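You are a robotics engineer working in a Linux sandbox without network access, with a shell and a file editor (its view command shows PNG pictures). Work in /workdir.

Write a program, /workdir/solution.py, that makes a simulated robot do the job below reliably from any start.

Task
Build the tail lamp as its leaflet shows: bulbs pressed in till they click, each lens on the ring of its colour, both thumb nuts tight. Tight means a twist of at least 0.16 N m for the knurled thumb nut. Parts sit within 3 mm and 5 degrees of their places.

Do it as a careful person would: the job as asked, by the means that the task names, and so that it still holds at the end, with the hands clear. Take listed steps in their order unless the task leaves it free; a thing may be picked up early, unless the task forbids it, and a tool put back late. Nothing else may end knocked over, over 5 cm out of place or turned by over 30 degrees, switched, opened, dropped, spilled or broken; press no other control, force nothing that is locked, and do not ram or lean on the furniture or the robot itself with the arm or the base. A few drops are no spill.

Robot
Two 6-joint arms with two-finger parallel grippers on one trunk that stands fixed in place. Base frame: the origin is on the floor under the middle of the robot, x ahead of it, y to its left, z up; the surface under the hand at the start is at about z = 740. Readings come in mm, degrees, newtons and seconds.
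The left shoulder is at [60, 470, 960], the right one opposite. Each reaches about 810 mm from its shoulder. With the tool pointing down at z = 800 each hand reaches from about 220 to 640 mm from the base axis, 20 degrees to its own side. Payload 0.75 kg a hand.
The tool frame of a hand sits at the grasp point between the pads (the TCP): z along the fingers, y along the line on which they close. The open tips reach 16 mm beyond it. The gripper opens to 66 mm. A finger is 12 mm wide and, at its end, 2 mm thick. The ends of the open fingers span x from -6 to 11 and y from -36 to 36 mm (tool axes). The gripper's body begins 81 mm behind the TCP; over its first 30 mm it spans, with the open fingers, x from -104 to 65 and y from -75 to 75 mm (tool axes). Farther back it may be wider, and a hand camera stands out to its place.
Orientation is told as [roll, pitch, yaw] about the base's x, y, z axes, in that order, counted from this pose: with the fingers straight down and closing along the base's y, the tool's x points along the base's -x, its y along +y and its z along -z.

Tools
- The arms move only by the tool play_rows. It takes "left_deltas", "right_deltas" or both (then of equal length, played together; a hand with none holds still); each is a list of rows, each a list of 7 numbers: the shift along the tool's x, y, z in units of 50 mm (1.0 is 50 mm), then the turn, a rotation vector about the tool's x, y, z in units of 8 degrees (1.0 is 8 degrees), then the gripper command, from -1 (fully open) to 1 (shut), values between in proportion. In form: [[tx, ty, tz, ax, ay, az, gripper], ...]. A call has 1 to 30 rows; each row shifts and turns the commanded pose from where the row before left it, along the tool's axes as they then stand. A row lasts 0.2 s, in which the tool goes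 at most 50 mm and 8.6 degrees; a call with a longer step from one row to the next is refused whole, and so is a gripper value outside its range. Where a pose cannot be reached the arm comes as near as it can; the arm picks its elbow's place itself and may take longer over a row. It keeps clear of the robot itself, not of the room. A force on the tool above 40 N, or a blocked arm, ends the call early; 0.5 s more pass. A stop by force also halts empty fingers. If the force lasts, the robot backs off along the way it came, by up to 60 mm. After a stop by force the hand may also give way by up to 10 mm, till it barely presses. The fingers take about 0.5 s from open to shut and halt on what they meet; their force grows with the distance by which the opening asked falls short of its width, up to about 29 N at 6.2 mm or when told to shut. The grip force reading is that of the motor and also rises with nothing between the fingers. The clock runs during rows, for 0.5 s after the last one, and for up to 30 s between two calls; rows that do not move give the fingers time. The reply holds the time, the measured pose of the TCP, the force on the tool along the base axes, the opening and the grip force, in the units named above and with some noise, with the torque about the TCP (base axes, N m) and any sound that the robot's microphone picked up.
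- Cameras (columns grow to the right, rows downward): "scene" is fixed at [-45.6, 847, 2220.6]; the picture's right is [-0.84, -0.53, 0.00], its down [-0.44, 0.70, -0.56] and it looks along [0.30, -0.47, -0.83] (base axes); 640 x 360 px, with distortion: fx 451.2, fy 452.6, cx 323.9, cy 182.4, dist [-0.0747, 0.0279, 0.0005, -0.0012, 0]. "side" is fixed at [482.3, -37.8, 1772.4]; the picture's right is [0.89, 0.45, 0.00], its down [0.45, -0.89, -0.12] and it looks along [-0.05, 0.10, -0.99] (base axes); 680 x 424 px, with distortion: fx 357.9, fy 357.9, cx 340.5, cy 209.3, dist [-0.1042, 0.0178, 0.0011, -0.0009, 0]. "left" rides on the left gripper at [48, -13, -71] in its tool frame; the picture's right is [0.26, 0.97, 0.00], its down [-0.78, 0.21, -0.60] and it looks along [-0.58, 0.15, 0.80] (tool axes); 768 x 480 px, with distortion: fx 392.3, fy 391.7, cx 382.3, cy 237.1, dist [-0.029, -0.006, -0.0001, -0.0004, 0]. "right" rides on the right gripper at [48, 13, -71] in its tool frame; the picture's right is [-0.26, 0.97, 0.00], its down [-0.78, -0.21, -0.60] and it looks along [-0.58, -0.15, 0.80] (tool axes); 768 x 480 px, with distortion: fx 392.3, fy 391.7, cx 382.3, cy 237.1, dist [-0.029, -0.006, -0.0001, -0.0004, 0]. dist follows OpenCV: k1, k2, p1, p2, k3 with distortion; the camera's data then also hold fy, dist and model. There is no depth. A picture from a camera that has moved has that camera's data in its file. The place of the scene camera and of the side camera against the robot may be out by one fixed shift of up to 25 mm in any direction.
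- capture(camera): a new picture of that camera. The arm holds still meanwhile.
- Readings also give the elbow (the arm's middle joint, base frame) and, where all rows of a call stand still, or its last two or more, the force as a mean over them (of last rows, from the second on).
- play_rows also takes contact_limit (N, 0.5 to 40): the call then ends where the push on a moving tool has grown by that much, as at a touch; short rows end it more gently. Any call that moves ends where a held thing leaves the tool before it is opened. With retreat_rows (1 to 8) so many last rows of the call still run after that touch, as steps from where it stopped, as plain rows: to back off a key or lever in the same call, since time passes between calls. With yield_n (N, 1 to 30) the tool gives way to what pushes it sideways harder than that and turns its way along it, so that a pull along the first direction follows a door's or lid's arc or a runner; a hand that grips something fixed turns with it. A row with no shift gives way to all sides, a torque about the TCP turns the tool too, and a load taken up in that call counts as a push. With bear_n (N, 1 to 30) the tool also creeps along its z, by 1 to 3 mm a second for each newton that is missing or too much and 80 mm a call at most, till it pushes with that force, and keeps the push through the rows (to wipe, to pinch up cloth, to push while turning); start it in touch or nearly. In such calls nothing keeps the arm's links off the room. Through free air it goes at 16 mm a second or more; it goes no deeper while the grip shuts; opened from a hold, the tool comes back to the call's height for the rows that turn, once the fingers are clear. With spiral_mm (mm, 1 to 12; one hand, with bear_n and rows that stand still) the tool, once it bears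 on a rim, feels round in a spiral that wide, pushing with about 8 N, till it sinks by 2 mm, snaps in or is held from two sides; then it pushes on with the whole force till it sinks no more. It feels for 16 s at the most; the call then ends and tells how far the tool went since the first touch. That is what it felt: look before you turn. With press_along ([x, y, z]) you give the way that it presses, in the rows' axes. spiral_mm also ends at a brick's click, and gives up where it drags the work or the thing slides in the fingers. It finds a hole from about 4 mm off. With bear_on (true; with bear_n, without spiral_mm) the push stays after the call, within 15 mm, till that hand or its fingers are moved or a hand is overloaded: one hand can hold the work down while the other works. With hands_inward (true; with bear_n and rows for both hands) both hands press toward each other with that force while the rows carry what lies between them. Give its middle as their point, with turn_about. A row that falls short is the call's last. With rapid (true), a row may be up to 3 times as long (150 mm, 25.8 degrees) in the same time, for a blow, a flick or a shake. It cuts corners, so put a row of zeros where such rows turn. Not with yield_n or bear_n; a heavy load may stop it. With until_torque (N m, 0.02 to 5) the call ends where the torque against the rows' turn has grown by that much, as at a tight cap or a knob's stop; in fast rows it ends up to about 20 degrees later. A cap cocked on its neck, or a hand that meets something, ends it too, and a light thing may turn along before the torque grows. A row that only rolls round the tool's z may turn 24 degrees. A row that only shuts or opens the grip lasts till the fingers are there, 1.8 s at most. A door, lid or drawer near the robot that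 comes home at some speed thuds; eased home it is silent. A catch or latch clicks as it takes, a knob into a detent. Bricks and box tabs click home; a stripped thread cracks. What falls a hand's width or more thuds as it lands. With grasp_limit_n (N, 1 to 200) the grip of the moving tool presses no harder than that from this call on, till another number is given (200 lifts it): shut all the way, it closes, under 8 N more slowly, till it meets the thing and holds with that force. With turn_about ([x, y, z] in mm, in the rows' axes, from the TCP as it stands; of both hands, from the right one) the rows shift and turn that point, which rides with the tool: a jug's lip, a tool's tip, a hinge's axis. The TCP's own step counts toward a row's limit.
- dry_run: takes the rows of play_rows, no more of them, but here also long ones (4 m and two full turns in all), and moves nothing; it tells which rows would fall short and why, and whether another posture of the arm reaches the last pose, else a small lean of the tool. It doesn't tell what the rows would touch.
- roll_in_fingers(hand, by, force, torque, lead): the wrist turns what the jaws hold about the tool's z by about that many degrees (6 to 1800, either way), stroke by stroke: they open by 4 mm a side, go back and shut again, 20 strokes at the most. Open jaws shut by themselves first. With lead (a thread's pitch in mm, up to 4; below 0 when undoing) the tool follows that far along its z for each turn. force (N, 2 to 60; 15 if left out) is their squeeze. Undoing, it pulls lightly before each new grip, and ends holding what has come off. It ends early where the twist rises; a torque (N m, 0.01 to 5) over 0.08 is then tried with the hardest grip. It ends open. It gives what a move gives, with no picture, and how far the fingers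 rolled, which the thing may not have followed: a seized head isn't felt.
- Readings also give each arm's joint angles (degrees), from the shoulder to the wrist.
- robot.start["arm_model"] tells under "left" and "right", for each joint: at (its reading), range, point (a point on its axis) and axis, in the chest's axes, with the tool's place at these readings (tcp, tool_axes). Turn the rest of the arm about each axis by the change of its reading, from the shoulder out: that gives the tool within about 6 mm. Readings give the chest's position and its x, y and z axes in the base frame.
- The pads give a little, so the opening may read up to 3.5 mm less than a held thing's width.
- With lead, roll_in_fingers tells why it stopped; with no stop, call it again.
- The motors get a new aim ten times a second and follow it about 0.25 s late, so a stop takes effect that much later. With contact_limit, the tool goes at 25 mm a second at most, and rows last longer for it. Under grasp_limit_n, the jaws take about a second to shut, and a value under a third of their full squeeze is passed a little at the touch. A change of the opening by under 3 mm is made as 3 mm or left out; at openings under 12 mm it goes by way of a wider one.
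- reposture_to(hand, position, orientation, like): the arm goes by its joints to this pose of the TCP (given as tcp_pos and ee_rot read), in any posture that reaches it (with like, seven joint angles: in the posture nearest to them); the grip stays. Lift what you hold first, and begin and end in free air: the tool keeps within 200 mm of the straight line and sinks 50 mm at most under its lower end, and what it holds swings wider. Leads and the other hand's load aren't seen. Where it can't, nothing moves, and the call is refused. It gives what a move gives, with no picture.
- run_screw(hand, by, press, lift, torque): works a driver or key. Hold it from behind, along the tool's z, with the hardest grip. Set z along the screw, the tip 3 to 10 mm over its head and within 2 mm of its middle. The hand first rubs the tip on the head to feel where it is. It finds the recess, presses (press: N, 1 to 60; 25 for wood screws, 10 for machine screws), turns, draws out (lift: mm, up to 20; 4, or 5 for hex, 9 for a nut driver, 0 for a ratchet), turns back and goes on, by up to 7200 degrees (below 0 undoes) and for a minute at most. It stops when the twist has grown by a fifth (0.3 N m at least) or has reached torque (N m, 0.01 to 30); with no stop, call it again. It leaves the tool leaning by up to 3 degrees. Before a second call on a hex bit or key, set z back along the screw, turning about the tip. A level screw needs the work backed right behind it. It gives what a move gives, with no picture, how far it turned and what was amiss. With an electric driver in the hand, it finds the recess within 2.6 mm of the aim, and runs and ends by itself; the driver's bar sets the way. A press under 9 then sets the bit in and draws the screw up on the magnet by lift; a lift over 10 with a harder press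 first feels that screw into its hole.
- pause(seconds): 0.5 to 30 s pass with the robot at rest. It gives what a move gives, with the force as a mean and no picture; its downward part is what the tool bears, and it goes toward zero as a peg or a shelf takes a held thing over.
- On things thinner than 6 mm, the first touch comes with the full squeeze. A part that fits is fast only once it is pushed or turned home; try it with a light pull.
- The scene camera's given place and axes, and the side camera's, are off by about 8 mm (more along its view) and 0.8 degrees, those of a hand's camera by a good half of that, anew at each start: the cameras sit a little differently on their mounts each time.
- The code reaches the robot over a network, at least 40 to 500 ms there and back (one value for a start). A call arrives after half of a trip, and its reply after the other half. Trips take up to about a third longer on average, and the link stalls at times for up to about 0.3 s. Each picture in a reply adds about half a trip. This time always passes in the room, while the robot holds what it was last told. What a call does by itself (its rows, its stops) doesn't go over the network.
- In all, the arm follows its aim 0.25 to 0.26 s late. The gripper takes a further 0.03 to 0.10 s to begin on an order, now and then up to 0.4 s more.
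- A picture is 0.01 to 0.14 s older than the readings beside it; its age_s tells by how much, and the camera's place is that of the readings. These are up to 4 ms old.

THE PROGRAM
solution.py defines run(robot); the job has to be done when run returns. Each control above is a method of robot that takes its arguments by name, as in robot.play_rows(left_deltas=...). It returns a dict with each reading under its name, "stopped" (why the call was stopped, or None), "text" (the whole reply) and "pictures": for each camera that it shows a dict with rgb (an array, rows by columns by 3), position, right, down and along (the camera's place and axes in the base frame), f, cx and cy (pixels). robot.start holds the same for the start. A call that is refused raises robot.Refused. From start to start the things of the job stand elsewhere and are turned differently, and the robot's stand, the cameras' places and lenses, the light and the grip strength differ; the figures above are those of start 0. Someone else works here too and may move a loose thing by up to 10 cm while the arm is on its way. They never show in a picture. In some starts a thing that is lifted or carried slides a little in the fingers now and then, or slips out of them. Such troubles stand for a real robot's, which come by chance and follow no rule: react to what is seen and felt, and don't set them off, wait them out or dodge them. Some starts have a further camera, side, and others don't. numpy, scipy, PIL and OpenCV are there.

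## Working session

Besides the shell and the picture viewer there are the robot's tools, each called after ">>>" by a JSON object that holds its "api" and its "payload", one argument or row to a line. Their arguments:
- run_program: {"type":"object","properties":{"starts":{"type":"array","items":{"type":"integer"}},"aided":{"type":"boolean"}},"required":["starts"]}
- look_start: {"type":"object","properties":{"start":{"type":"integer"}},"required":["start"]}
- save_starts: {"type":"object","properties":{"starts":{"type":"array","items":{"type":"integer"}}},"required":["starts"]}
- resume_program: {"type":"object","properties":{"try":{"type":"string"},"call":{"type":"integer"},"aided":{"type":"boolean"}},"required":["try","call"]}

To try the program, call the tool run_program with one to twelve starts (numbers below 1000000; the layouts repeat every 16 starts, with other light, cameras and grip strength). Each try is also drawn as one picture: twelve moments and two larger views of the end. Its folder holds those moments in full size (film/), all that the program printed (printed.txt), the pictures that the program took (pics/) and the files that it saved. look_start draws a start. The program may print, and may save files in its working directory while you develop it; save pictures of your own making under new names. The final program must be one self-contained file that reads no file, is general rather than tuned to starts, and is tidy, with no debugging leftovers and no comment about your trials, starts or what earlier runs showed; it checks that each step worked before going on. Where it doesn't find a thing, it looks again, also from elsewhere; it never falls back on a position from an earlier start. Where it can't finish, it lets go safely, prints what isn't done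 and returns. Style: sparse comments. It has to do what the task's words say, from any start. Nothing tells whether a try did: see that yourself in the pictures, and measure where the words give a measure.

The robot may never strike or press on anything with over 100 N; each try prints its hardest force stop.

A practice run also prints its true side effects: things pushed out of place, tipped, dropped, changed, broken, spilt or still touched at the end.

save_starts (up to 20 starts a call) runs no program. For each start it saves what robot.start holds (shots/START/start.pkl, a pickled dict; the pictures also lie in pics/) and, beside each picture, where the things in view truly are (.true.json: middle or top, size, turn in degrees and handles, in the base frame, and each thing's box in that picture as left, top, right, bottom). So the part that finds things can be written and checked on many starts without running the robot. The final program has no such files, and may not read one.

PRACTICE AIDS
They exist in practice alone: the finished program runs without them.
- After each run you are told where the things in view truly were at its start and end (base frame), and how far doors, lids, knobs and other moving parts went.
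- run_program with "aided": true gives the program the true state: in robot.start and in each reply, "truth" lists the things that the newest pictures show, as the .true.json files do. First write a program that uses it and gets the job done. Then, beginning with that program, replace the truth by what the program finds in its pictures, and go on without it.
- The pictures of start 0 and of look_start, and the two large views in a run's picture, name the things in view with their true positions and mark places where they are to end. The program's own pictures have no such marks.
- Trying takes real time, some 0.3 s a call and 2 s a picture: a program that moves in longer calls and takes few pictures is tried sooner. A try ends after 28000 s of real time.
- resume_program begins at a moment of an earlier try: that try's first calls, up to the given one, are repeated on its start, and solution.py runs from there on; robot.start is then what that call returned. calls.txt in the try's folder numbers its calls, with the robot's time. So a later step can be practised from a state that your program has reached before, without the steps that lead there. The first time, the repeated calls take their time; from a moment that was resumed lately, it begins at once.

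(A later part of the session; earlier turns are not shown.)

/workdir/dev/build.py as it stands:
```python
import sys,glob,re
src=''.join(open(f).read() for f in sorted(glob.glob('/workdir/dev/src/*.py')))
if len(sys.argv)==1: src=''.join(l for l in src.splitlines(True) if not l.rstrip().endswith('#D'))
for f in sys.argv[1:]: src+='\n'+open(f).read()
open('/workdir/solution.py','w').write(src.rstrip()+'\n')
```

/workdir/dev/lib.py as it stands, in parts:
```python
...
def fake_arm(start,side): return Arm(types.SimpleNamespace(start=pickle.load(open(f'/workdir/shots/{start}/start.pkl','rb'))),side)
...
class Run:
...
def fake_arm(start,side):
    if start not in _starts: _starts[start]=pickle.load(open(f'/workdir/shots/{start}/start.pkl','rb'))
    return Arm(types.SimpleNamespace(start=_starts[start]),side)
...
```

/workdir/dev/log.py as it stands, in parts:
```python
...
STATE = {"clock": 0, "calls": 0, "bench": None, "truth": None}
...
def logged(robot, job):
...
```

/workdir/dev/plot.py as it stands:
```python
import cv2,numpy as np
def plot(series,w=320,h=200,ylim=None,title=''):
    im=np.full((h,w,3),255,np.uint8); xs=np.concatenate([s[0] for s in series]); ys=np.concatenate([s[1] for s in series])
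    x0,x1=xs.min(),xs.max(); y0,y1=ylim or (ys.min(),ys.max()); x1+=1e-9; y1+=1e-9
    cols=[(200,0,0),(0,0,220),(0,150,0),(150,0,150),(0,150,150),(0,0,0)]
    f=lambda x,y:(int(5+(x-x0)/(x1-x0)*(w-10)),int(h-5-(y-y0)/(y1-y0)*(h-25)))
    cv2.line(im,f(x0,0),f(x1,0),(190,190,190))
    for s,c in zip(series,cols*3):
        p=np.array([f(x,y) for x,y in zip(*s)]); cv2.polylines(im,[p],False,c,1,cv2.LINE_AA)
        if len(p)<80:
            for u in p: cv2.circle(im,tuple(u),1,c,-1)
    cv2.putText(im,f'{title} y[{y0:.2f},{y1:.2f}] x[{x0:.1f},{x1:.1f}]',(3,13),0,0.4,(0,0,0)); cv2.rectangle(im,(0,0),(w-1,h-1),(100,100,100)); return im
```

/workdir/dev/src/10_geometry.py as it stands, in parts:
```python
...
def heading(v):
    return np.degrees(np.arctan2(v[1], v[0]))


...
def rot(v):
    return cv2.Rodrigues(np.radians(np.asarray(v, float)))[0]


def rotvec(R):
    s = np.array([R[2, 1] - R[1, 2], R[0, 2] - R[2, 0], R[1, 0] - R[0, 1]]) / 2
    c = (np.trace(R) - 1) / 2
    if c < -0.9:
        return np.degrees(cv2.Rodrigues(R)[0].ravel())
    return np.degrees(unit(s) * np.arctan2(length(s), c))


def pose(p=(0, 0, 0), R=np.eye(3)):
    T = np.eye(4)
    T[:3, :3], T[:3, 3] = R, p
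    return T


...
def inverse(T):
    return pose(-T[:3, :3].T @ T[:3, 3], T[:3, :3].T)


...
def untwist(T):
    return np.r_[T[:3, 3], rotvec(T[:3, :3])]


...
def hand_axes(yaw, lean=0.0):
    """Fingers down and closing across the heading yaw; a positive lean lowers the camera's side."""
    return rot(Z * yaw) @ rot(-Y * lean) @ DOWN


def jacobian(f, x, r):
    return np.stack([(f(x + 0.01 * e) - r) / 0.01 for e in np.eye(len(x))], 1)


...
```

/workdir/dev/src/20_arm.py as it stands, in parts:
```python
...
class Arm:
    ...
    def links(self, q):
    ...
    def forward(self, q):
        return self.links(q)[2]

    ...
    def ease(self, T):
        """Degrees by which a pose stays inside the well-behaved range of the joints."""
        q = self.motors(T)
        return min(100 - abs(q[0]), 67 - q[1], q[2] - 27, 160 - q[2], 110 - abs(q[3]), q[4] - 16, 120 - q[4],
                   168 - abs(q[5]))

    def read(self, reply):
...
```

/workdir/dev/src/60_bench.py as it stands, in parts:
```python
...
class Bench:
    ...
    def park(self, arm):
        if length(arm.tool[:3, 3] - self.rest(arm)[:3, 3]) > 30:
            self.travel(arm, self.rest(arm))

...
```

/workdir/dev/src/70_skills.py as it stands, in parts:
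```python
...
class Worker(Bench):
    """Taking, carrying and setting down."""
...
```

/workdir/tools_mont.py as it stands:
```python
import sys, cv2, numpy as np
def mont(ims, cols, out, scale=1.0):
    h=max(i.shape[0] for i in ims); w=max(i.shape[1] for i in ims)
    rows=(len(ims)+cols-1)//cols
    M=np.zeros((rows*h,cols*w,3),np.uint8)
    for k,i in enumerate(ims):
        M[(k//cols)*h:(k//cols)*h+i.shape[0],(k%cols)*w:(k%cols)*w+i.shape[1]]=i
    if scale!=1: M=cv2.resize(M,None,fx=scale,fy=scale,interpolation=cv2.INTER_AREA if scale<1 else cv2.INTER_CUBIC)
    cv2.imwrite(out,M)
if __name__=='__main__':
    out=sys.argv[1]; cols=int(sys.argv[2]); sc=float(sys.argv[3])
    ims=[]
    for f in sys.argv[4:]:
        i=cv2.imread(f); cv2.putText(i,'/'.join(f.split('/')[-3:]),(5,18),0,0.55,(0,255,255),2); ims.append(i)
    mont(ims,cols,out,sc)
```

View /workdir/tmp/a.png

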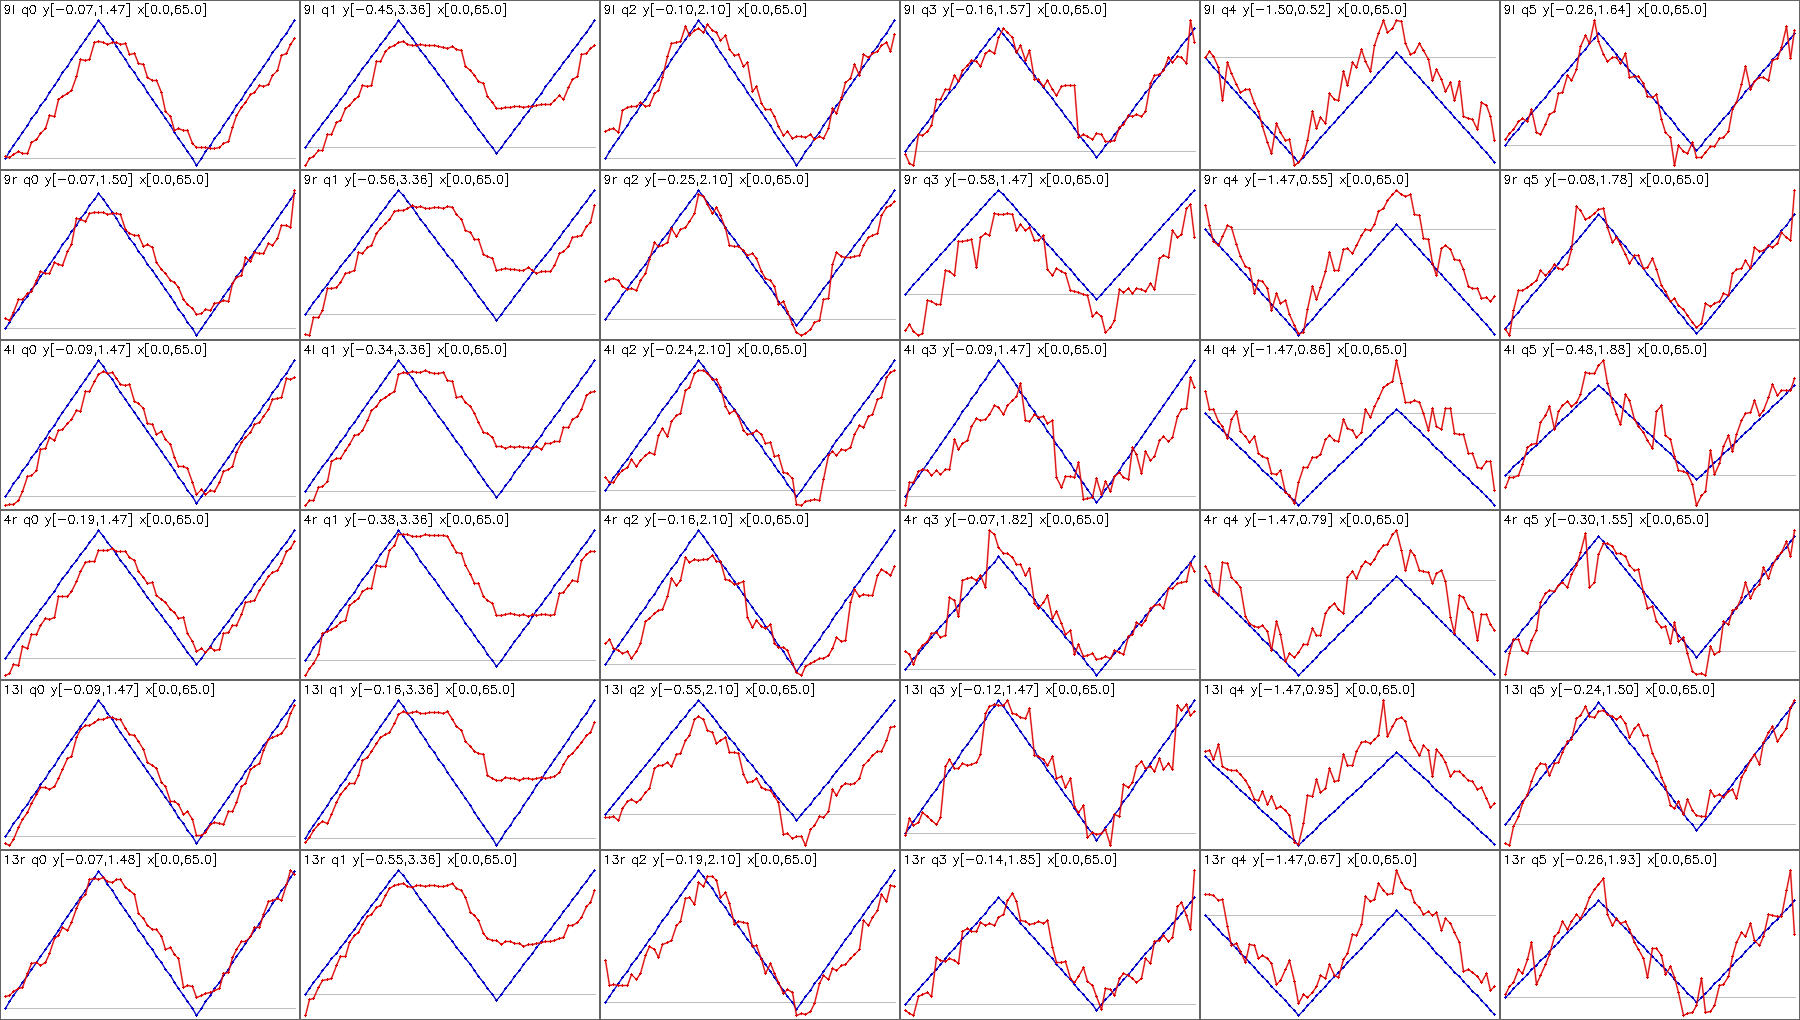

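```bash
cd /workdir && cat > dev/f2.py <<'E'
exec(open('/workdir/dev/lib.py').read())
from plot import plot
ims=[]; D=[];DQ=[]
for name in ('010_start9','010_start4','010_start13'):
    r=Run(name)
    for side in ('left','right'):
        a=fake_arm(0,side)
        J=[j for j in r.joints if j[1]==side and j[2]=='go']; A=np.array([j[5] for j in J]); Q=np.array([j[6] for j in J])
        E=np.array([np.r_[a.forward(q)[:3,3]-a.forward(x)[:3,3],rotvec(a.forward(q)[:3,:3]@a.forward(x)[:3,:3].T)] for x,q in zip(A,Q)])
        b=rot(Z*heading(a.forward(Q[0])[:3,3]-a.shoulder)); E=np.c_[E[:,:3]@b,E[:,3:]@b]
        D.append(np.diff(E[6:22],axis=0)); DQ.append(np.diff((Q-A)[6:22],axis=0))
        if side=='right':
            for k in range(6): ims.append(plot([(np.arange(66),E[:66,k])],300,170,title=f'{name[9:]}{side[0]} {"rad tan z rx ry rz".split()[k]}'))
        # stiffness: torque on slack
        tau=[]
        for j in J:
            T=a.forward(j[6]); Jm=jacobian(lambda q:np.r_[(a.forward(q)[:3,3]-T[:3,3])/1000,np.radians(rotvec(a.forward(q)[:3,:3]@T[:3,:3].T))],j[6],np.zeros(6))*180/np.pi
            tau.append(Jm.T@np.r_[j[7],j[8]])
        tau=np.array(tau); S=A-Q
        print(name,side,'K',np.array([np.polyfit(S[:,k],tau[:,k],1)[0] for k in range(6)]),'tau0',np.array([np.polyfit(S[:,k],tau[:,k],1)[1] for k in range(6)]),'corr',np.array([np.corrcoef(S[:,k],tau[:,k])[0,1] for k in range(6)]))
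        dq=np.diff(Q[65:],axis=0); S=S[66:]
        print('    up',np.array([S[dq[:,k]>.3,k].mean() for k in range(6)]),np.array([S[dq[:,k]>.3,k].std() for k in range(6)]),'down',np.array([S[dq[:,k]<-.3,k].mean() for k in range(6)]),np.array([S[dq[:,k]<-.3,k].std() for k in range(6)]))
D=np.vstack(D); DQ=np.vstack(DQ); print(D.std(0)); print(np.corrcoef(D.T)); print(DQ.std(0)); print(np.corrcoef(DQ.T))
mont(ims,6,'tmp/a.png')
E
python dev/f2.py
```

```text
010_start9 left K [-0.07 -0.62 -1.21 -0.2   0.09 -0.02] tau0 [ 0.03  0.04 -0.14  0.   -0.02  0.  ] corr [-0.04 -0.74 -0.56 -0.37  0.05 -0.11]
    up [ 0.07  0.89  0.2   0.05 -0.33  0.18] [0.1  0.2  0.39 0.18 0.3  0.16] down [-0.04 -1.09 -0.44 -0.23 -0.75 -0.02] [0.11 0.33 0.54 0.16 0.24 0.23]
010_start9 right K [-0.4  -0.56 -1.3  -0.17  0.31  0.  ] tau0 [-0.03 -0.02  0.07  0.06  0.08 -0.01] corr [-0.16 -0.69 -0.55 -0.35  0.15  0.02]
    up [-0.06  0.69  0.32  0.48 -0.37  0.13] [0.12 0.16 0.3  0.2  0.27 0.19] down [-0.1  -1.2  -0.21  0.24 -0.58 -0.18] [0.1  0.18 0.39 0.15 0.25 0.22]
010_start4 left K [-0.45 -0.72 -1.94 -0.11 -0.15  0.01] tau0 [-0.02  0.    0.25  0.01 -0.15 -0.  ] corr [-0.21 -0.74 -0.68 -0.2  -0.07  0.07]
    up [ 0.01  0.72  0.49  0.27 -0.46 -0.01] [0.09 0.13 0.18 0.15 0.18 0.2 ] down [-0.07 -1.1  -0.21  0.02 -0.75 -0.13] [0.11 0.16 0.24 0.15 0.26 0.18]
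010_start4 right K [-0.44 -0.69 -1.63 -0.09 -0.02 -0.03] tau0 [ 0.01 -0.09  0.43 -0.01 -0.04  0.  ] corr [-0.26 -0.73 -0.65 -0.15 -0.01 -0.23]
    up [ 0.08  0.54  0.65 -0.06 -0.51  0.2 ] [0.1  0.1  0.17 0.16 0.23 0.14] down [-0.07 -1.3  -0.06 -0.13 -0.84  0.04] [0.1  0.15 0.3  0.14 0.21 0.26]
010_start13 left K [ 0.02 -0.64 -1.66 -0.16  0.03  0.  ] tau0 [ 0.02 -0.17  0.46 -0.02 -0.11 -0.  ] corr [ 0.01 -0.75 -0.59 -0.36  0.02  0.02]
    up [-0.02  0.59  0.52 -0.01 -0.49  0.25] [0.11 0.19 0.22 0.15 0.21 0.27] down [-0.05 -1.25  0.16 -0.3  -0.81  0.05] [0.15 0.14 0.3  0.2  0.24 0.24]
010_start13 right K [-0.41 -0.61 -1.57 -0.15  0.33  0.  ] tau0 [-0.05 -0.08  0.15 -0.01  0.07 -0.  ] corr [-0.18 -0.71 -0.66 -0.26  0.16  0.  ]
    up [-0.03  0.64  0.53  0.05 -0.23  0.13] [0.12 0.16 0.29 0.13 0.28 0.19] down [-0.15 -1.26 -0.25 -0.14 -0.72  0.03] [0.1  0.16 0.32 0.17 0.28 0.21]
[0.7  0.62 1.3  0.14 0.24 0.12]
[[ 1.   -0.05  0.81 -0.06 -0.87  0.04]
 [-0.05  1.   -0.1   0.35  0.17  0.08]
 [ 0.81 -0.1   1.   -0.17 -0.88  0.04]
 [-0.06  0.35 -0.17  1.    0.14 -0.17]
 [-0.87  0.17 -0.88  0.14  1.   -0.03]
 [ 0.04  0.08  0.04 -0.17 -0.03  1.  ]]
[0.07 0.13 0.13 0.18 0.17 0.18]
[[ 1.   -0.03 -0.04 -0.5  -0.03  0.59]
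 [-0.03  1.   -0.4   0.28  0.65 -0.2 ]
 [-0.04 -0.4   1.   -0.07 -0.56  0.24]
 [-0.5   0.28 -0.07  1.    0.09 -0.64]
 [-0.03  0.65 -0.56  0.09  1.   -0.16]
 [ 0.59 -0.2   0.24 -0.64 -0.16  1.  ]]
```

View /workdir/tmp/a.png

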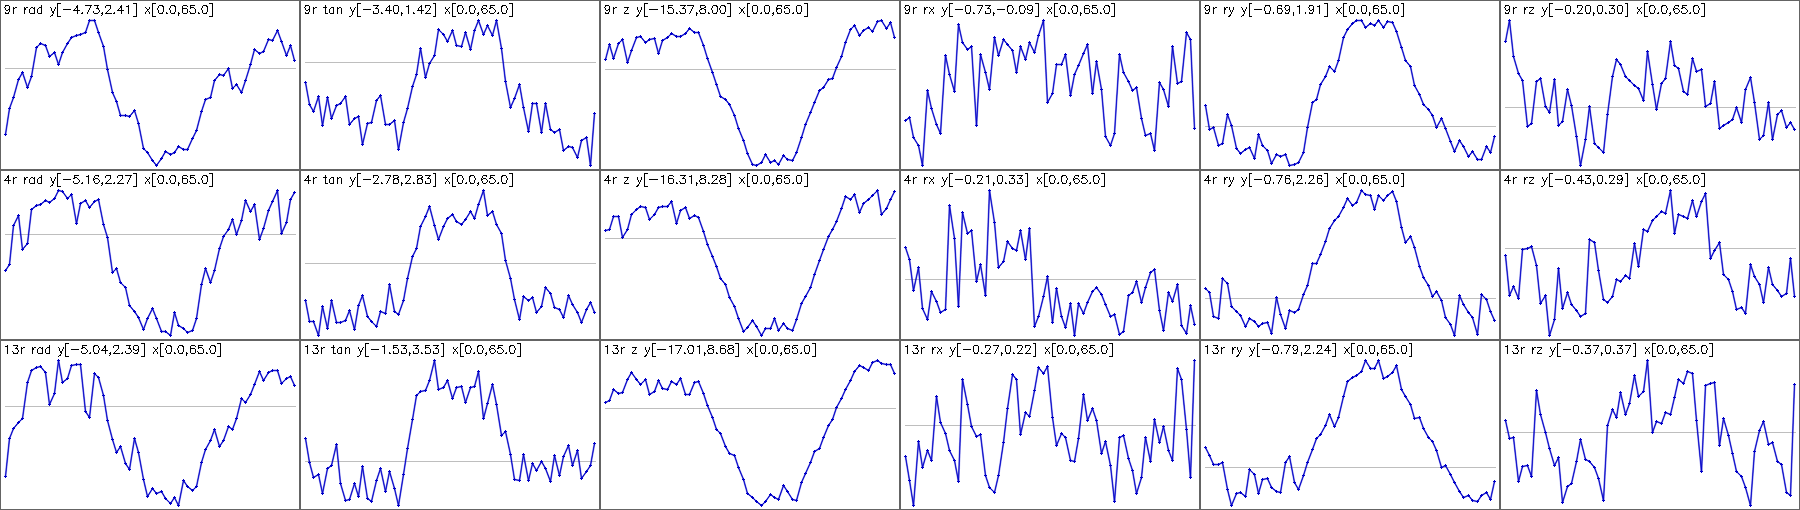

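```bash
cd /workdir && cat > dev/t5.py <<'E'
def job(robot):
    import re
    b = STATE["bench"] = Worker(robot); out = []
    b.park(b.right); b.park(b.left)
    a = b.right
    for y, z, yaw, lean in itertools.product((-20, -200, -420), (755, 850, 960), (-60, 0, 60, 120, 180), (-20, 0, 30)):
        aim = a.aim; T = pose([400, y, z], hand_axes(yaw, lean))
        if a.ease(T) < 0: continue
        step = untwist(inverse(aim) @ T); rows = [[*(step[:3] / 50).tolist(), *(step[3:] / 8).tolist(), -1]]
        rows += [[*(T[:3, :3].T @ [-9, 0, 0] / 50).tolist(), 0, 0, 0, -1]] * 29
        t = robot.dry_run(right_deltas=rows)['text']; out.append((y, z, yaw, lean, t)); print(y, z, yaw, lean, t[:150])
    _pk.dump(out, open('dry.pkl', 'wb'))
def run(robot): logged(robot, job)
E
python dev/build.py dev/log.py dev/t5.py
cat > dev/f3.py <<'E'
exec(open('/workdir/dev/lib.py').read())
r=Run('009_start9')
for lo,hi in ((244,253),(322,331)):
    for j in r.joints:
        if lo<=j[0]<hi:
            a=fake_arm(0,j[1]); T=a.forward(j[6]); Jm=jacobian(lambda q:np.r_[(a.forward(q)[:3,3]-T[:3,3])/1000,np.radians(rotvec(a.forward(q)[:3,:3]@T[:3,:3].T))],j[6],np.zeros(6))*180/np.pi
            print(j[0],'slack',j[5]-j[6],'tau',-Jm.T@np.r_[j[7],j[8]],'F',j[7],j[8])
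a=fake_arm(0,'right'); print(a.links([65.25,28.8,111.7,-12.13,49.15,-39.27]))
E
python dev/f3.py
```

```text
244 slack [-0.11  0.21  0.85 -0.16 -0.56  0.07] tau [ 0.04  0.4   0.11  0.01 -0.11  0.01] F [-0.1  0.2  1. ] [0.07 0.08 0.01]
245 slack [-0.06  0.48  0.96 -0.13 -0.62  0.3 ] tau [-0.33  2.22  0.66  0.04 -0.33  0.01] F [-1.74  1.11  4.99] [0.14 0.06 0.03]
246 slack [-0.06  0.93  0.93 -0.06 -0.79  0.27] tau [-0.53  5.18  1.16  0.1  -0.92  0.04] F [-4.66  4.24 11.85] [0.15 0.11 0.  ]
247 slack [-0.07  1.29  1.04  0.16 -0.81  0.34] tau [-0.35  7.66  1.93  0.27 -1.2   0.01] F [-5.88  6.18 17.16] [0.18 0.1  0.04]
248 slack [-0.08  1.78  1.13  0.24 -0.98  0.43] tau [-0.39  8.98  2.94  0.42 -0.96  0.04] F [-5.17  5.18 19.33] [0.27 0.12 0.04]
249 slack [-0.06  2.31  1.06  0.41 -0.81  0.47] tau [-0.22 10.95  3.34  0.55 -1.32  0.03] F [-6.63  7.4  23.79] [0.32 0.12 0.07]
250 slack [ 0.    2.39  1.23  0.4  -0.91  0.61] tau [-0.2  11.81  3.73  0.53 -1.27  0.01] F [-6.79  7.62 25.4 ] [0.25 0.17 0.07]
251 slack [ 0.03  2.41  1.27  0.55 -0.98  0.36] tau [ 0.12 11.46  3.55  0.62 -1.29  0.02] F [-6.21  7.85 24.76] [0.25 0.14 0.06]
252 slack [ 0.06  2.71  1.75  0.51 -1.23  0.62] tau [ 0.03 13.12  3.77  0.66 -1.65  0.07] F [-7.93  9.83 28.63] [0.31 0.22 0.02]
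322 slack [-0.03  0.29 -0.71  0.68  0.19 -0.3 ] tau [-0.89  0.02 -0.71 -0.29 -0.46 -0.02] F [-3.3 -1.6  1. ] [-0.07 -0.05 -0.06]
323 slack [-0.03  0.47 -0.26  0.57 -0.06  0.12] tau [ 0.28  3.06  0.17  0.17 -1.08 -0.01] F [-3.39 -5.08  7.36] [-0.09  0.06 -0.06]
324 slack [-0.05  0.8  -0.01  0.74 -0.23  0.15] tau [-0.11  4.85  0.89  0.3  -1.19 -0.02] F [-4.7  -5.61 10.8 ] [-0.12  0.02 -0.09]
325 slack [-0.01  1.29 -0.06  0.97 -0.2   0.03] tau [-0.15  7.14  2.06  0.54 -1.15 -0.04] F [-4.99 -5.8  14.85] [-0.11  0.05 -0.11]
326 slack [ 0.    1.71  0.01  1.17 -0.2  -0.13] tau [-0.24  9.29  2.97  0.79 -1.26 -0.02] F [-5.8  -6.65 18.86] [-0.13  0.02 -0.1 ]
327 slack [ 0.    2.02  0.28  1.31 -0.21 -0.14] tau [ 0.02 10.29  3.48  0.97 -1.29 -0.03] F [-5.58 -7.05 20.58] [-0.14  0.   -0.12]
328 slack [-0.01  2.48  0.33  1.4  -0.39  0.18] tau [ 0.13 11.45  3.75  1.11 -1.53  0.01] F [-6.3  -8.36 23.04] [-0.18  0.02 -0.1 ]
329 slack [ 0.07  2.75  0.69  1.6  -0.23  0.47] tau [-0.01 13.07  5.07  1.43 -1.12  0.03] F [-5.46 -6.91 25.11] [-0.18 -0.06 -0.08]
330 slack [ 0.05  3.26  0.59  1.75 -0.39  0.44] tau [ 0.13 14.47  4.88  1.46 -1.81  0.03] F [ -7.83 -10.32  28.75] [-0.22 -0.03 -0.11]
(array([ 142.41, -291.25, 1194.16]), array([ 222.3 , -117.95,  962.67]), array([[   0.39,   -0.92,    0.08,  238.2 ],
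       [  -0.9 ,   -0.39,   -0.21, -159.29],
       [   0.22,    0.01,   -0.98,  767.9 ],
       [   0.  ,    0.  ,    0.  ,    1.  ]]))
```

>>> {"api": "run_program", "payload": {
  "starts": [9],
  "aided": true
}}

```text
start 9: the program ran to its end; ended at 10 s after 113 calls; force stops 0; side effects: none; picture: runs/011_start9/film.png
truly, at the start (base frame, mm): tail lamp housing middle [399.0, -6.0, 757.0], turned -89.0 degrees; lamp reflector middle [268.0, 192.0, 750.0], turned -93.0 degrees; orange lens middle [439.0, -234.0, 765.0], turned -99.0 degrees; lamp reflector middle [347.0, 248.0, 750.0], turned -60.0 degrees; red lens middle [410.0, -375.0, 765.0], turned 9.0 degrees; lamp reflector middle [493.0, 219.0, 750.0], turned 56.0 degrees; white lens middle [313.0, -296.0, 765.0], turned -82.0 degrees; chrome bezel middle [521.0, -3.0, 752.0], turned -89.0 degrees; wedge bulb middle [428.0, 275.0, 750.0], turned 101.0 degrees; wedge bulb middle [242.0, -181.0, 750.0], turned 114.0 degrees; wedge bulb middle [255.0, 284.0, 750.0], turned 160.0 degrees; knurled thumb nut middle [305.0, -70.0, 747.0], turned 25.0 degrees; knurled thumb nut middle [238.0, -18.0, 747.0], turned 172.0 degrees; kit box leaflet middle [660.0, -370.0, 873.0], turned 91.0 degrees; dirty filter middle [432.0, -520.0, 762.0], turned -86.0 degrees
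truly, at the end (base frame, mm): tail lamp housing middle [399.0, -6.0, 757.0], turned -89.0 degrees; lamp reflector middle [268.0, 192.0, 750.0], turned -93.0 degrees; orange lens middle [439.0, -234.0, 765.0], turned -99.0 degrees; lamp reflector middle [347.0, 248.0, 750.0], turned -60.0 degrees; red lens middle [410.0, -375.0, 765.0], turned 9.0 degrees; lamp reflector middle [493.0, 219.0, 750.0], turned 56.0 degrees; white lens middle [313.0, -296.0, 765.0], turned -82.0 degrees; chrome bezel middle [521.0, -3.0, 752.0], turned -89.0 degrees; wedge bulb middle [428.0, 275.0, 750.0], turned 101.0 degrees; wedge bulb middle [242.0, -181.0, 750.0], turned 114.0 degrees; wedge bulb middle [255.0, 284.0, 750.0], turned 160.0 degrees; knurled thumb nut middle [305.0, -70.0, 747.0], turned 25.0 degrees; knurled thumb nut middle [238.0, -18.0, 747.0], turned 172.0 degrees; dirty filter middle [432.0, -520.0, 762.0], turned -86.0 degrees; wing nut middle [405.0, -696.0, 873.0], turned -89.0 degrees; air cleaner lid middle [406.0, -756.0, 866.0], turned -89.0 degrees
-420 960 120 30 every row is in reach
-420 960 180 -20 right hand would fall short: row 30 (row 30: the arm would meet the robot's body; short by 6.0 mm and 0.0 degrees; no clear posture reaches the last p
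calls 113 pictures 0 clock 4.6 real 14 cpu 0
```

```bash
cd /workdir; wc -l dev/src/*.py dev/*.py; cat dev/src/10_geometry.py dev/src/20_arm.py
```

```text
   108 dev/src/10_geometry.py
   199 dev/src/20_arm.py
   101 dev/src/30_view.py
    60 dev/src/40_housing.py
   147 dev/src/50_shapes.py
   146 dev/src/55_parts.py
   230 dev/src/60_bench.py
   188 dev/src/70_skills.py
    11 dev/b1.py
    14 dev/b2.py
    49 dev/base0.py
     5 dev/build.py
    16 dev/cal1.py
    14 dev/cal2.py
    13 dev/cal3.py
    31 dev/cal4.py
    32 dev/cal5.py
    15 dev/cal6.py
    16 dev/cal7.py
    10 dev/cal8.py
    14 dev/cal9.py
    13 dev/d1.py
    42 dev/d2.py
    12 dev/d3.py
    30 dev/d4.py
    12 dev/d5.py
     4 dev/d6.py
     9 dev/f1.py
    24 dev/f2.py
     8 dev/f3.py
    36 dev/g1.py
     9 dev/g2.py
    19 dev/g3.py
     6 dev/g4.py
    15 dev/g5.py
     7 dev/g6.py
    21 dev/g7.py
    15 dev/g8.py
    85 dev/geo0.py
    45 dev/lib.py
    12 dev/lm.py
    70 dev/log.py
    12 dev/p1.py
    11 dev/p2.py
    12 dev/plot.py
    24 dev/q1.py
     4 dev/q2.py
    10 dev/q3.py
     5 dev/res.py
    17 dev/sim.py
    30 dev/t1.py
     9 dev/t1o.py
    20 dev/t2.py
    35 dev/t3.py
    20 dev/t4.py
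    13 dev/t5.py
    12 dev/v.py
  2147 total
"""Builds the tail lamp: reflectors, bulbs, lenses, bezel, thumb nuts. Units are mm, degrees and newtons."""
import itertools

import cv2
import numpy as np

X, Y, Z = np.eye(3)
DOWN = np.diag([-1.0, 1.0, -1.0])


class Trouble(Exception):
    """A step did not work."""


def unit(v):
    v = np.asarray(v, float)
    return v / (np.linalg.norm(v, axis=-1, keepdims=True) + 1e-12)


def length(v):
    return np.linalg.norm(v, axis=-1)


def wrap(a, period=360.0):
    return (a + period / 2) % period - period / 2


def heading(v):
    return np.degrees(np.arctan2(v[1], v[0]))


def angle(u, v):
    return np.degrees(np.arccos(np.clip(unit(u) @ unit(v), -1, 1)))


def rot(v):
    return cv2.Rodrigues(np.radians(np.asarray(v, float)))[0]


def rotvec(R):
    s = np.array([R[2, 1] - R[1, 2], R[0, 2] - R[2, 0], R[1, 0] - R[0, 1]]) / 2
    c = (np.trace(R) - 1) / 2
    if c < -0.9:
        return np.degrees(cv2.Rodrigues(R)[0].ravel())
    return np.degrees(unit(s) * np.arctan2(length(s), c))


def pose(p=(0, 0, 0), R=np.eye(3)):
    T = np.eye(4)
    T[:3, :3], T[:3, 3] = R, p
    return T


def flat_pose(p, yaw=0.0):
    return pose(p, rot(Z * yaw))


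def inverse(T):
    return pose(-T[:3, :3].T @ T[:3, 3], T[:3, :3].T)


def apply(T, P):
    return np.asarray(P, float) @ T[:3, :3].T + T[:3, 3]


def twist(x):
    return pose(x[:3], rot(x[3:6]))


def untwist(T):
    return np.r_[T[:3, 3], rotvec(T[:3, :3])]


def shifted(T, d):
    return pose(T[:3, 3] + d, T[:3, :3])


def turned(T, v, about):
    R = rot(v)
    return pose(about + R @ (T[:3, 3] - about), R @ T[:3, :3])


def between(A, B, s):
    w = rotvec(A[:3, :3].T @ B[:3, :3])
    return pose(A[:3, 3] + s * (B[:3, 3] - A[:3, 3]), A[:3, :3] @ rot(w * s))


def hand_axes(yaw, lean=0.0):
    """Fingers down and closing across the heading yaw; a positive lean lowers the camera's side."""
    return rot(Z * yaw) @ rot(-Y * lean) @ DOWN


def jacobian(f, x, r):
    return np.stack([(f(x + 0.01 * e) - r) / 0.01 for e in np.eye(len(x))], 1)


def solve(f, x, spread, soft=None, rounds=3):
    """Gauss-Newton with a prior of that spread around zero; returns the solution and its information."""
    x, stiffness = np.array(x, float), 1 / np.square(spread)
    for _ in range(rounds):
        r = f(x)
        J = jacobian(f, x, r)
        w = np.ones(len(r)) if soft is None else 1 / (1 + (r / soft) ** 2)
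        H = J.T @ (J * w[:, None]) + np.diag(stiffness)
        x -= np.linalg.solve(H, J.T @ (w * r) + stiffness * x)
    return x, H


UPPER_ARM, FOREARM, HAND, KINK = 305.9, 300.0, 199.75, 11.25
FULL_OPENING = 66.0


class Arm:
    """One arm. Poses are true ones: the readings, corrected by the calibration in bias."""

    def __init__(self, robot, side):
        self.robot, self.side = robot, side
        self.mirror = -1 if side == "left" else 1
        start = robot.start
        self.shoulder = np.add(start["arm_model"][side]["point"][1], np.round(start["chest position"]))
        self.bias = np.zeros(18)
        self.opening = FULL_OPENING
        self.load, self.held = None, None
        self.heard = ""
        self.read(start)
        self.mount = inverse(self.reading) @ camera_pose(start["pictures"][side])
        self.resync()

    def links(self, q):
        m = self.mirror
        R = rot(Z * m * q[0])
        elbow = self.shoulder + UPPER_ARM * (R @ rot(Y * (q[1] + KINK)))[:, 2]
        R = R @ rot(Y * (q[1] + q[2]))
        wrist = elbow + FOREARM * R[:, 2]
        R = R @ rot(Z * m * q[3]) @ rot(Y * q[4]) @ rot(Z * m * q[5])
        return elbow, wrist, pose(wrist + HAND * R[:, 2], R)

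    def forward(self, q):
        return self.links(q)[2]

    def joints(self, T):
        """Joint angles for a pose, elbow up; a pose out of reach gives the stretched arm."""
        m = self.mirror
        w = T[:3, 3] - HAND * T[:3, 2] - self.shoulder
        d = np.clip(length(w), 50, UPPER_ARM + FOREARM - 0.01)
        lift = np.degrees(np.arccos((UPPER_ARM ** 2 + d * d - FOREARM ** 2) / (2 * UPPER_ARM * d)))
        bend = np.degrees(np.arccos((d * d - UPPER_ARM ** 2 - FOREARM ** 2) / (2 * UPPER_ARM * FOREARM)))
        slope = angle(w, Z) - lift
        E = (rot(Z * heading(w)) @ rot(Y * (slope + bend))).T @ T[:3, :3]
        return np.array([m * heading(w), slope - KINK, bend + KINK, m * heading(E[:, 2]), angle(E[:, 2], Z),
                         m * heading([-E[2, 0], E[2, 1]])])

    def stand(self, bias):
        return pose(self.shoulder) @ twist(bias[12:]) @ pose(-self.shoulder)

    def corrected(self, reading, bias=None):
        bias = self.bias if bias is None else bias
        q = self.joints(reading)
        return self.stand(bias) @ self.forward(q + bias[:6]) @ inverse(self.forward(q)) @ reading

    def motors(self, T):
        return self.joints(inverse(self.stand(self.bias)) @ T) - self.bias[:6]

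    def camera(self, bias=None):
        return self.mount @ twist((self.bias if bias is None else bias)[6:12])

    @property
    def tool(self):
        return self.corrected(self.reading)

    @property
    def carried(self):
        return self.tool @ self.held

    def ease(self, T):
        """Degrees by which a pose stays inside the well-behaved range of the joints."""
        q = self.motors(T)
        return min(100 - abs(q[0]), 67 - q[1], q[2] - 27, 160 - q[2], 110 - abs(q[3]), q[4] - 16, 120 - q[4],
                   168 - abs(q[5]))

    def read(self, reply):
        roll, pitch, yaw = reply[self.side + "_ee_rot"]
        self.reading = pose(reply[self.side + "_tcp_pos"], rot(Z * yaw) @ rot(Y * pitch) @ rot(X * roll) @ DOWN)
        self.force = np.array(reply.get(self.side + "_mean force", reply[self.side + "_force"]))
        self.torque = np.array(reply[self.side + "_ft_torque"])
        self.width = reply[self.side + "_width"]
        self.stopped = reply.get("stopped")
        self.heard += reply.get("text", "")

    def dead_band(self):
        """How far each joint's aim has to run ahead before it moves down or up."""
        load = length((self.reading[:3, 3] - HAND * self.reading[:3, 2] - self.shoulder)[:2]) / 550
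        return (np.array([-0.1, -1.4 * load ** 1.5, -0.1, -0.15, -0.2, -0.15]),
                np.array([0.1, 0.2, 0.35, 0.15, 0.15, 0.15]))

    def resync(self):
        self.aim = self.reading.copy()
        self.low, self.high = self.dead_band()

    def rows(self, aims):
        rows = []
        for goal in aims:
            step = untwist(inverse(self.aim) @ goal)
            n = int(max(length(step[:3]) / 48, length(step[3:]) / 8.3)) + 1
            for aim in [between(self.aim, goal, (i + 1) / n) for i in range(n)]:
                step = untwist(inverse(self.aim) @ aim)
                rows.append([*(step[:3] / 50).tolist(), *(step[3:] / 8).tolist(), self.grip])
                self.aim = aim
        return rows

    @property
    def grip(self):
        return float(np.clip(1 - 2 * self.opening / FULL_OPENING, -1, 1))

    def still(self, n=1):
        return [[0.0] * 6 + [self.grip]] * n

    def play(self, rows, **options):
        for i in range(0, len(rows), 30):
            self.read(self.robot.play_rows(**{self.side + "_deltas": rows[i:i + 30]}, **options))
            if self.stopped:
                self.resync()
                return False
        return True

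    def set_opening(self, opening, **options):
        self.opening = opening
        self.play(self.still(3), **options)

    def way(self, start, goal, speed, by_joints=False):
        """Joint angles row by row, along a straight line or straight in the joints."""
        step = untwist(inverse(start) @ goal)
        first, last = self.motors(start), self.motors(goal)
        n = int(max(length(step[:3]), 4.5 * length(step[3:]), 3.5 * np.abs(last - first).max()) / speed) + 1
        shares = np.arange(1, n + 1) / n
        if n > 3:
            shares = 0.6 * shares + 0.4 * shares ** 2 * (3 - 2 * shares)
        return [first + s * (last - first) if by_joints else self.motors(between(start, goal, s)) for s in shares]

    def path(self, goals, speed, by_joints=False):
        """Aims that lead through the goals, each ahead of its joints by their dead band."""
        aims, q = [], self.joints(self.reading)
        lead = self.joints(self.aim) - q
        for start, goal in zip([self.tool, *goals], goals):
            for motors in self.way(start, goal, speed, by_joints):
                lead = np.where(motors - q > 0.08, self.high, np.where(motors - q < -0.08, self.low, lead))
                q = motors
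                aims.append(self.forward(q + lead))
        return aims

    def learn_band(self, before):
        q = self.joints(self.reading)
        slack, moved = self.joints(self.aim) - q, q - before
        low, high = self.dead_band()
        up, down = (moved > 0.15) | (slack > self.high), (moved < -0.15) | (slack < self.low)
        up, down = up & ~(slack < self.low), down & ~(slack > self.high)
        self.high = np.where(up, slack, np.where(down, slack + high - low, self.high))
        self.low = self.high - (high - low)

    def move(self, *goals, speed=30.0, by_joints=False, **options):
        """Goes through free air; raises Trouble if something stops the arm."""
        q = self.joints(self.reading)
        low, high = self.dead_band()
        self.aim = self.forward(q + np.clip(self.joints(self.aim) - q, low - 0.3, high + 0.3))
        self.low, self.high = low, high
        if not self.play(self.rows(self.path(goals, speed, by_joints)) + self.still(), **options):
            raise Trouble(f"the {self.side} arm was stopped: {self.stopped}")
        self.learn_band(q)

    def error(self, goal, point):
        tool = self.tool
        return np.r_[apply(goal, point) - apply(tool, point), rotvec(goal[:3, :3] @ tool[:3, :3].T)]

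    def settle(self, goal, point=(0, 0, 0), side=0.5, up=1.5, turn=1.0, tries=10):
        """Brings a point that rides with the tool to its place, leaving small errors to the lightest joints."""
        scale = np.array([side, side, up, turn, turn, turn])
        for _ in range(tries):
            e = self.error(goal, point)
            if max(length(e[:2]) / side, abs(e[2]) / up, length(e[3:]) / turn / 1.5) < 1:
                return True
            q = self.joints(self.reading)
            here = self.forward(q + self.bias[:6])

            def left_over(dq):
                T = self.forward(q + self.bias[:6] + dq)
                return (np.r_[apply(T, point) - apply(here, point), rotvec(T[:3, :3] @ here[:3, :3].T)] - e) / scale
            spread = np.array([0.3, 0.3, 0.6, 1.5, 1.5, 1.5]) * max(1.0, length(e[:3]) / 2)
            dq = solve(left_over, np.zeros(6), spread, rounds=1)[0]
            idle = np.abs(dq) < [0.08, 0.1 if dq[1] > 0 else 0.25, 0.12, 0, 0, 0]
            dq = solve(left_over, np.zeros(6), np.where(idle, 1e-3, spread), rounds=1)[0]
            aim = np.where(np.abs(dq) < 0.04, self.joints(self.aim), q + 0.85 * dq + np.where(dq > 0, self.high, self.low))
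            if not self.play(self.rows([self.forward(aim)]) + self.still()):
                raise Trouble(f"the {self.side} arm was stopped: {self.stopped}")
            self.learn_band(q)
        return False

    def look(self):
        picture = self.robot.capture(camera=self.side)["pictures"][self.side]
        self.reading = camera_pose(picture) @ inverse(self.mount)
        return View(picture, self)

    def viewpoint(self, target, distance, axes, pixel=(382, 110)):
        """The tool pose that shows the target at about that pixel."""
        ray = unit([(pixel[0] - 382) / 392, (pixel[1] - 237) / 392, 1])
        return pose(target - axes @ apply(self.camera(), ray * distance), axes)
```

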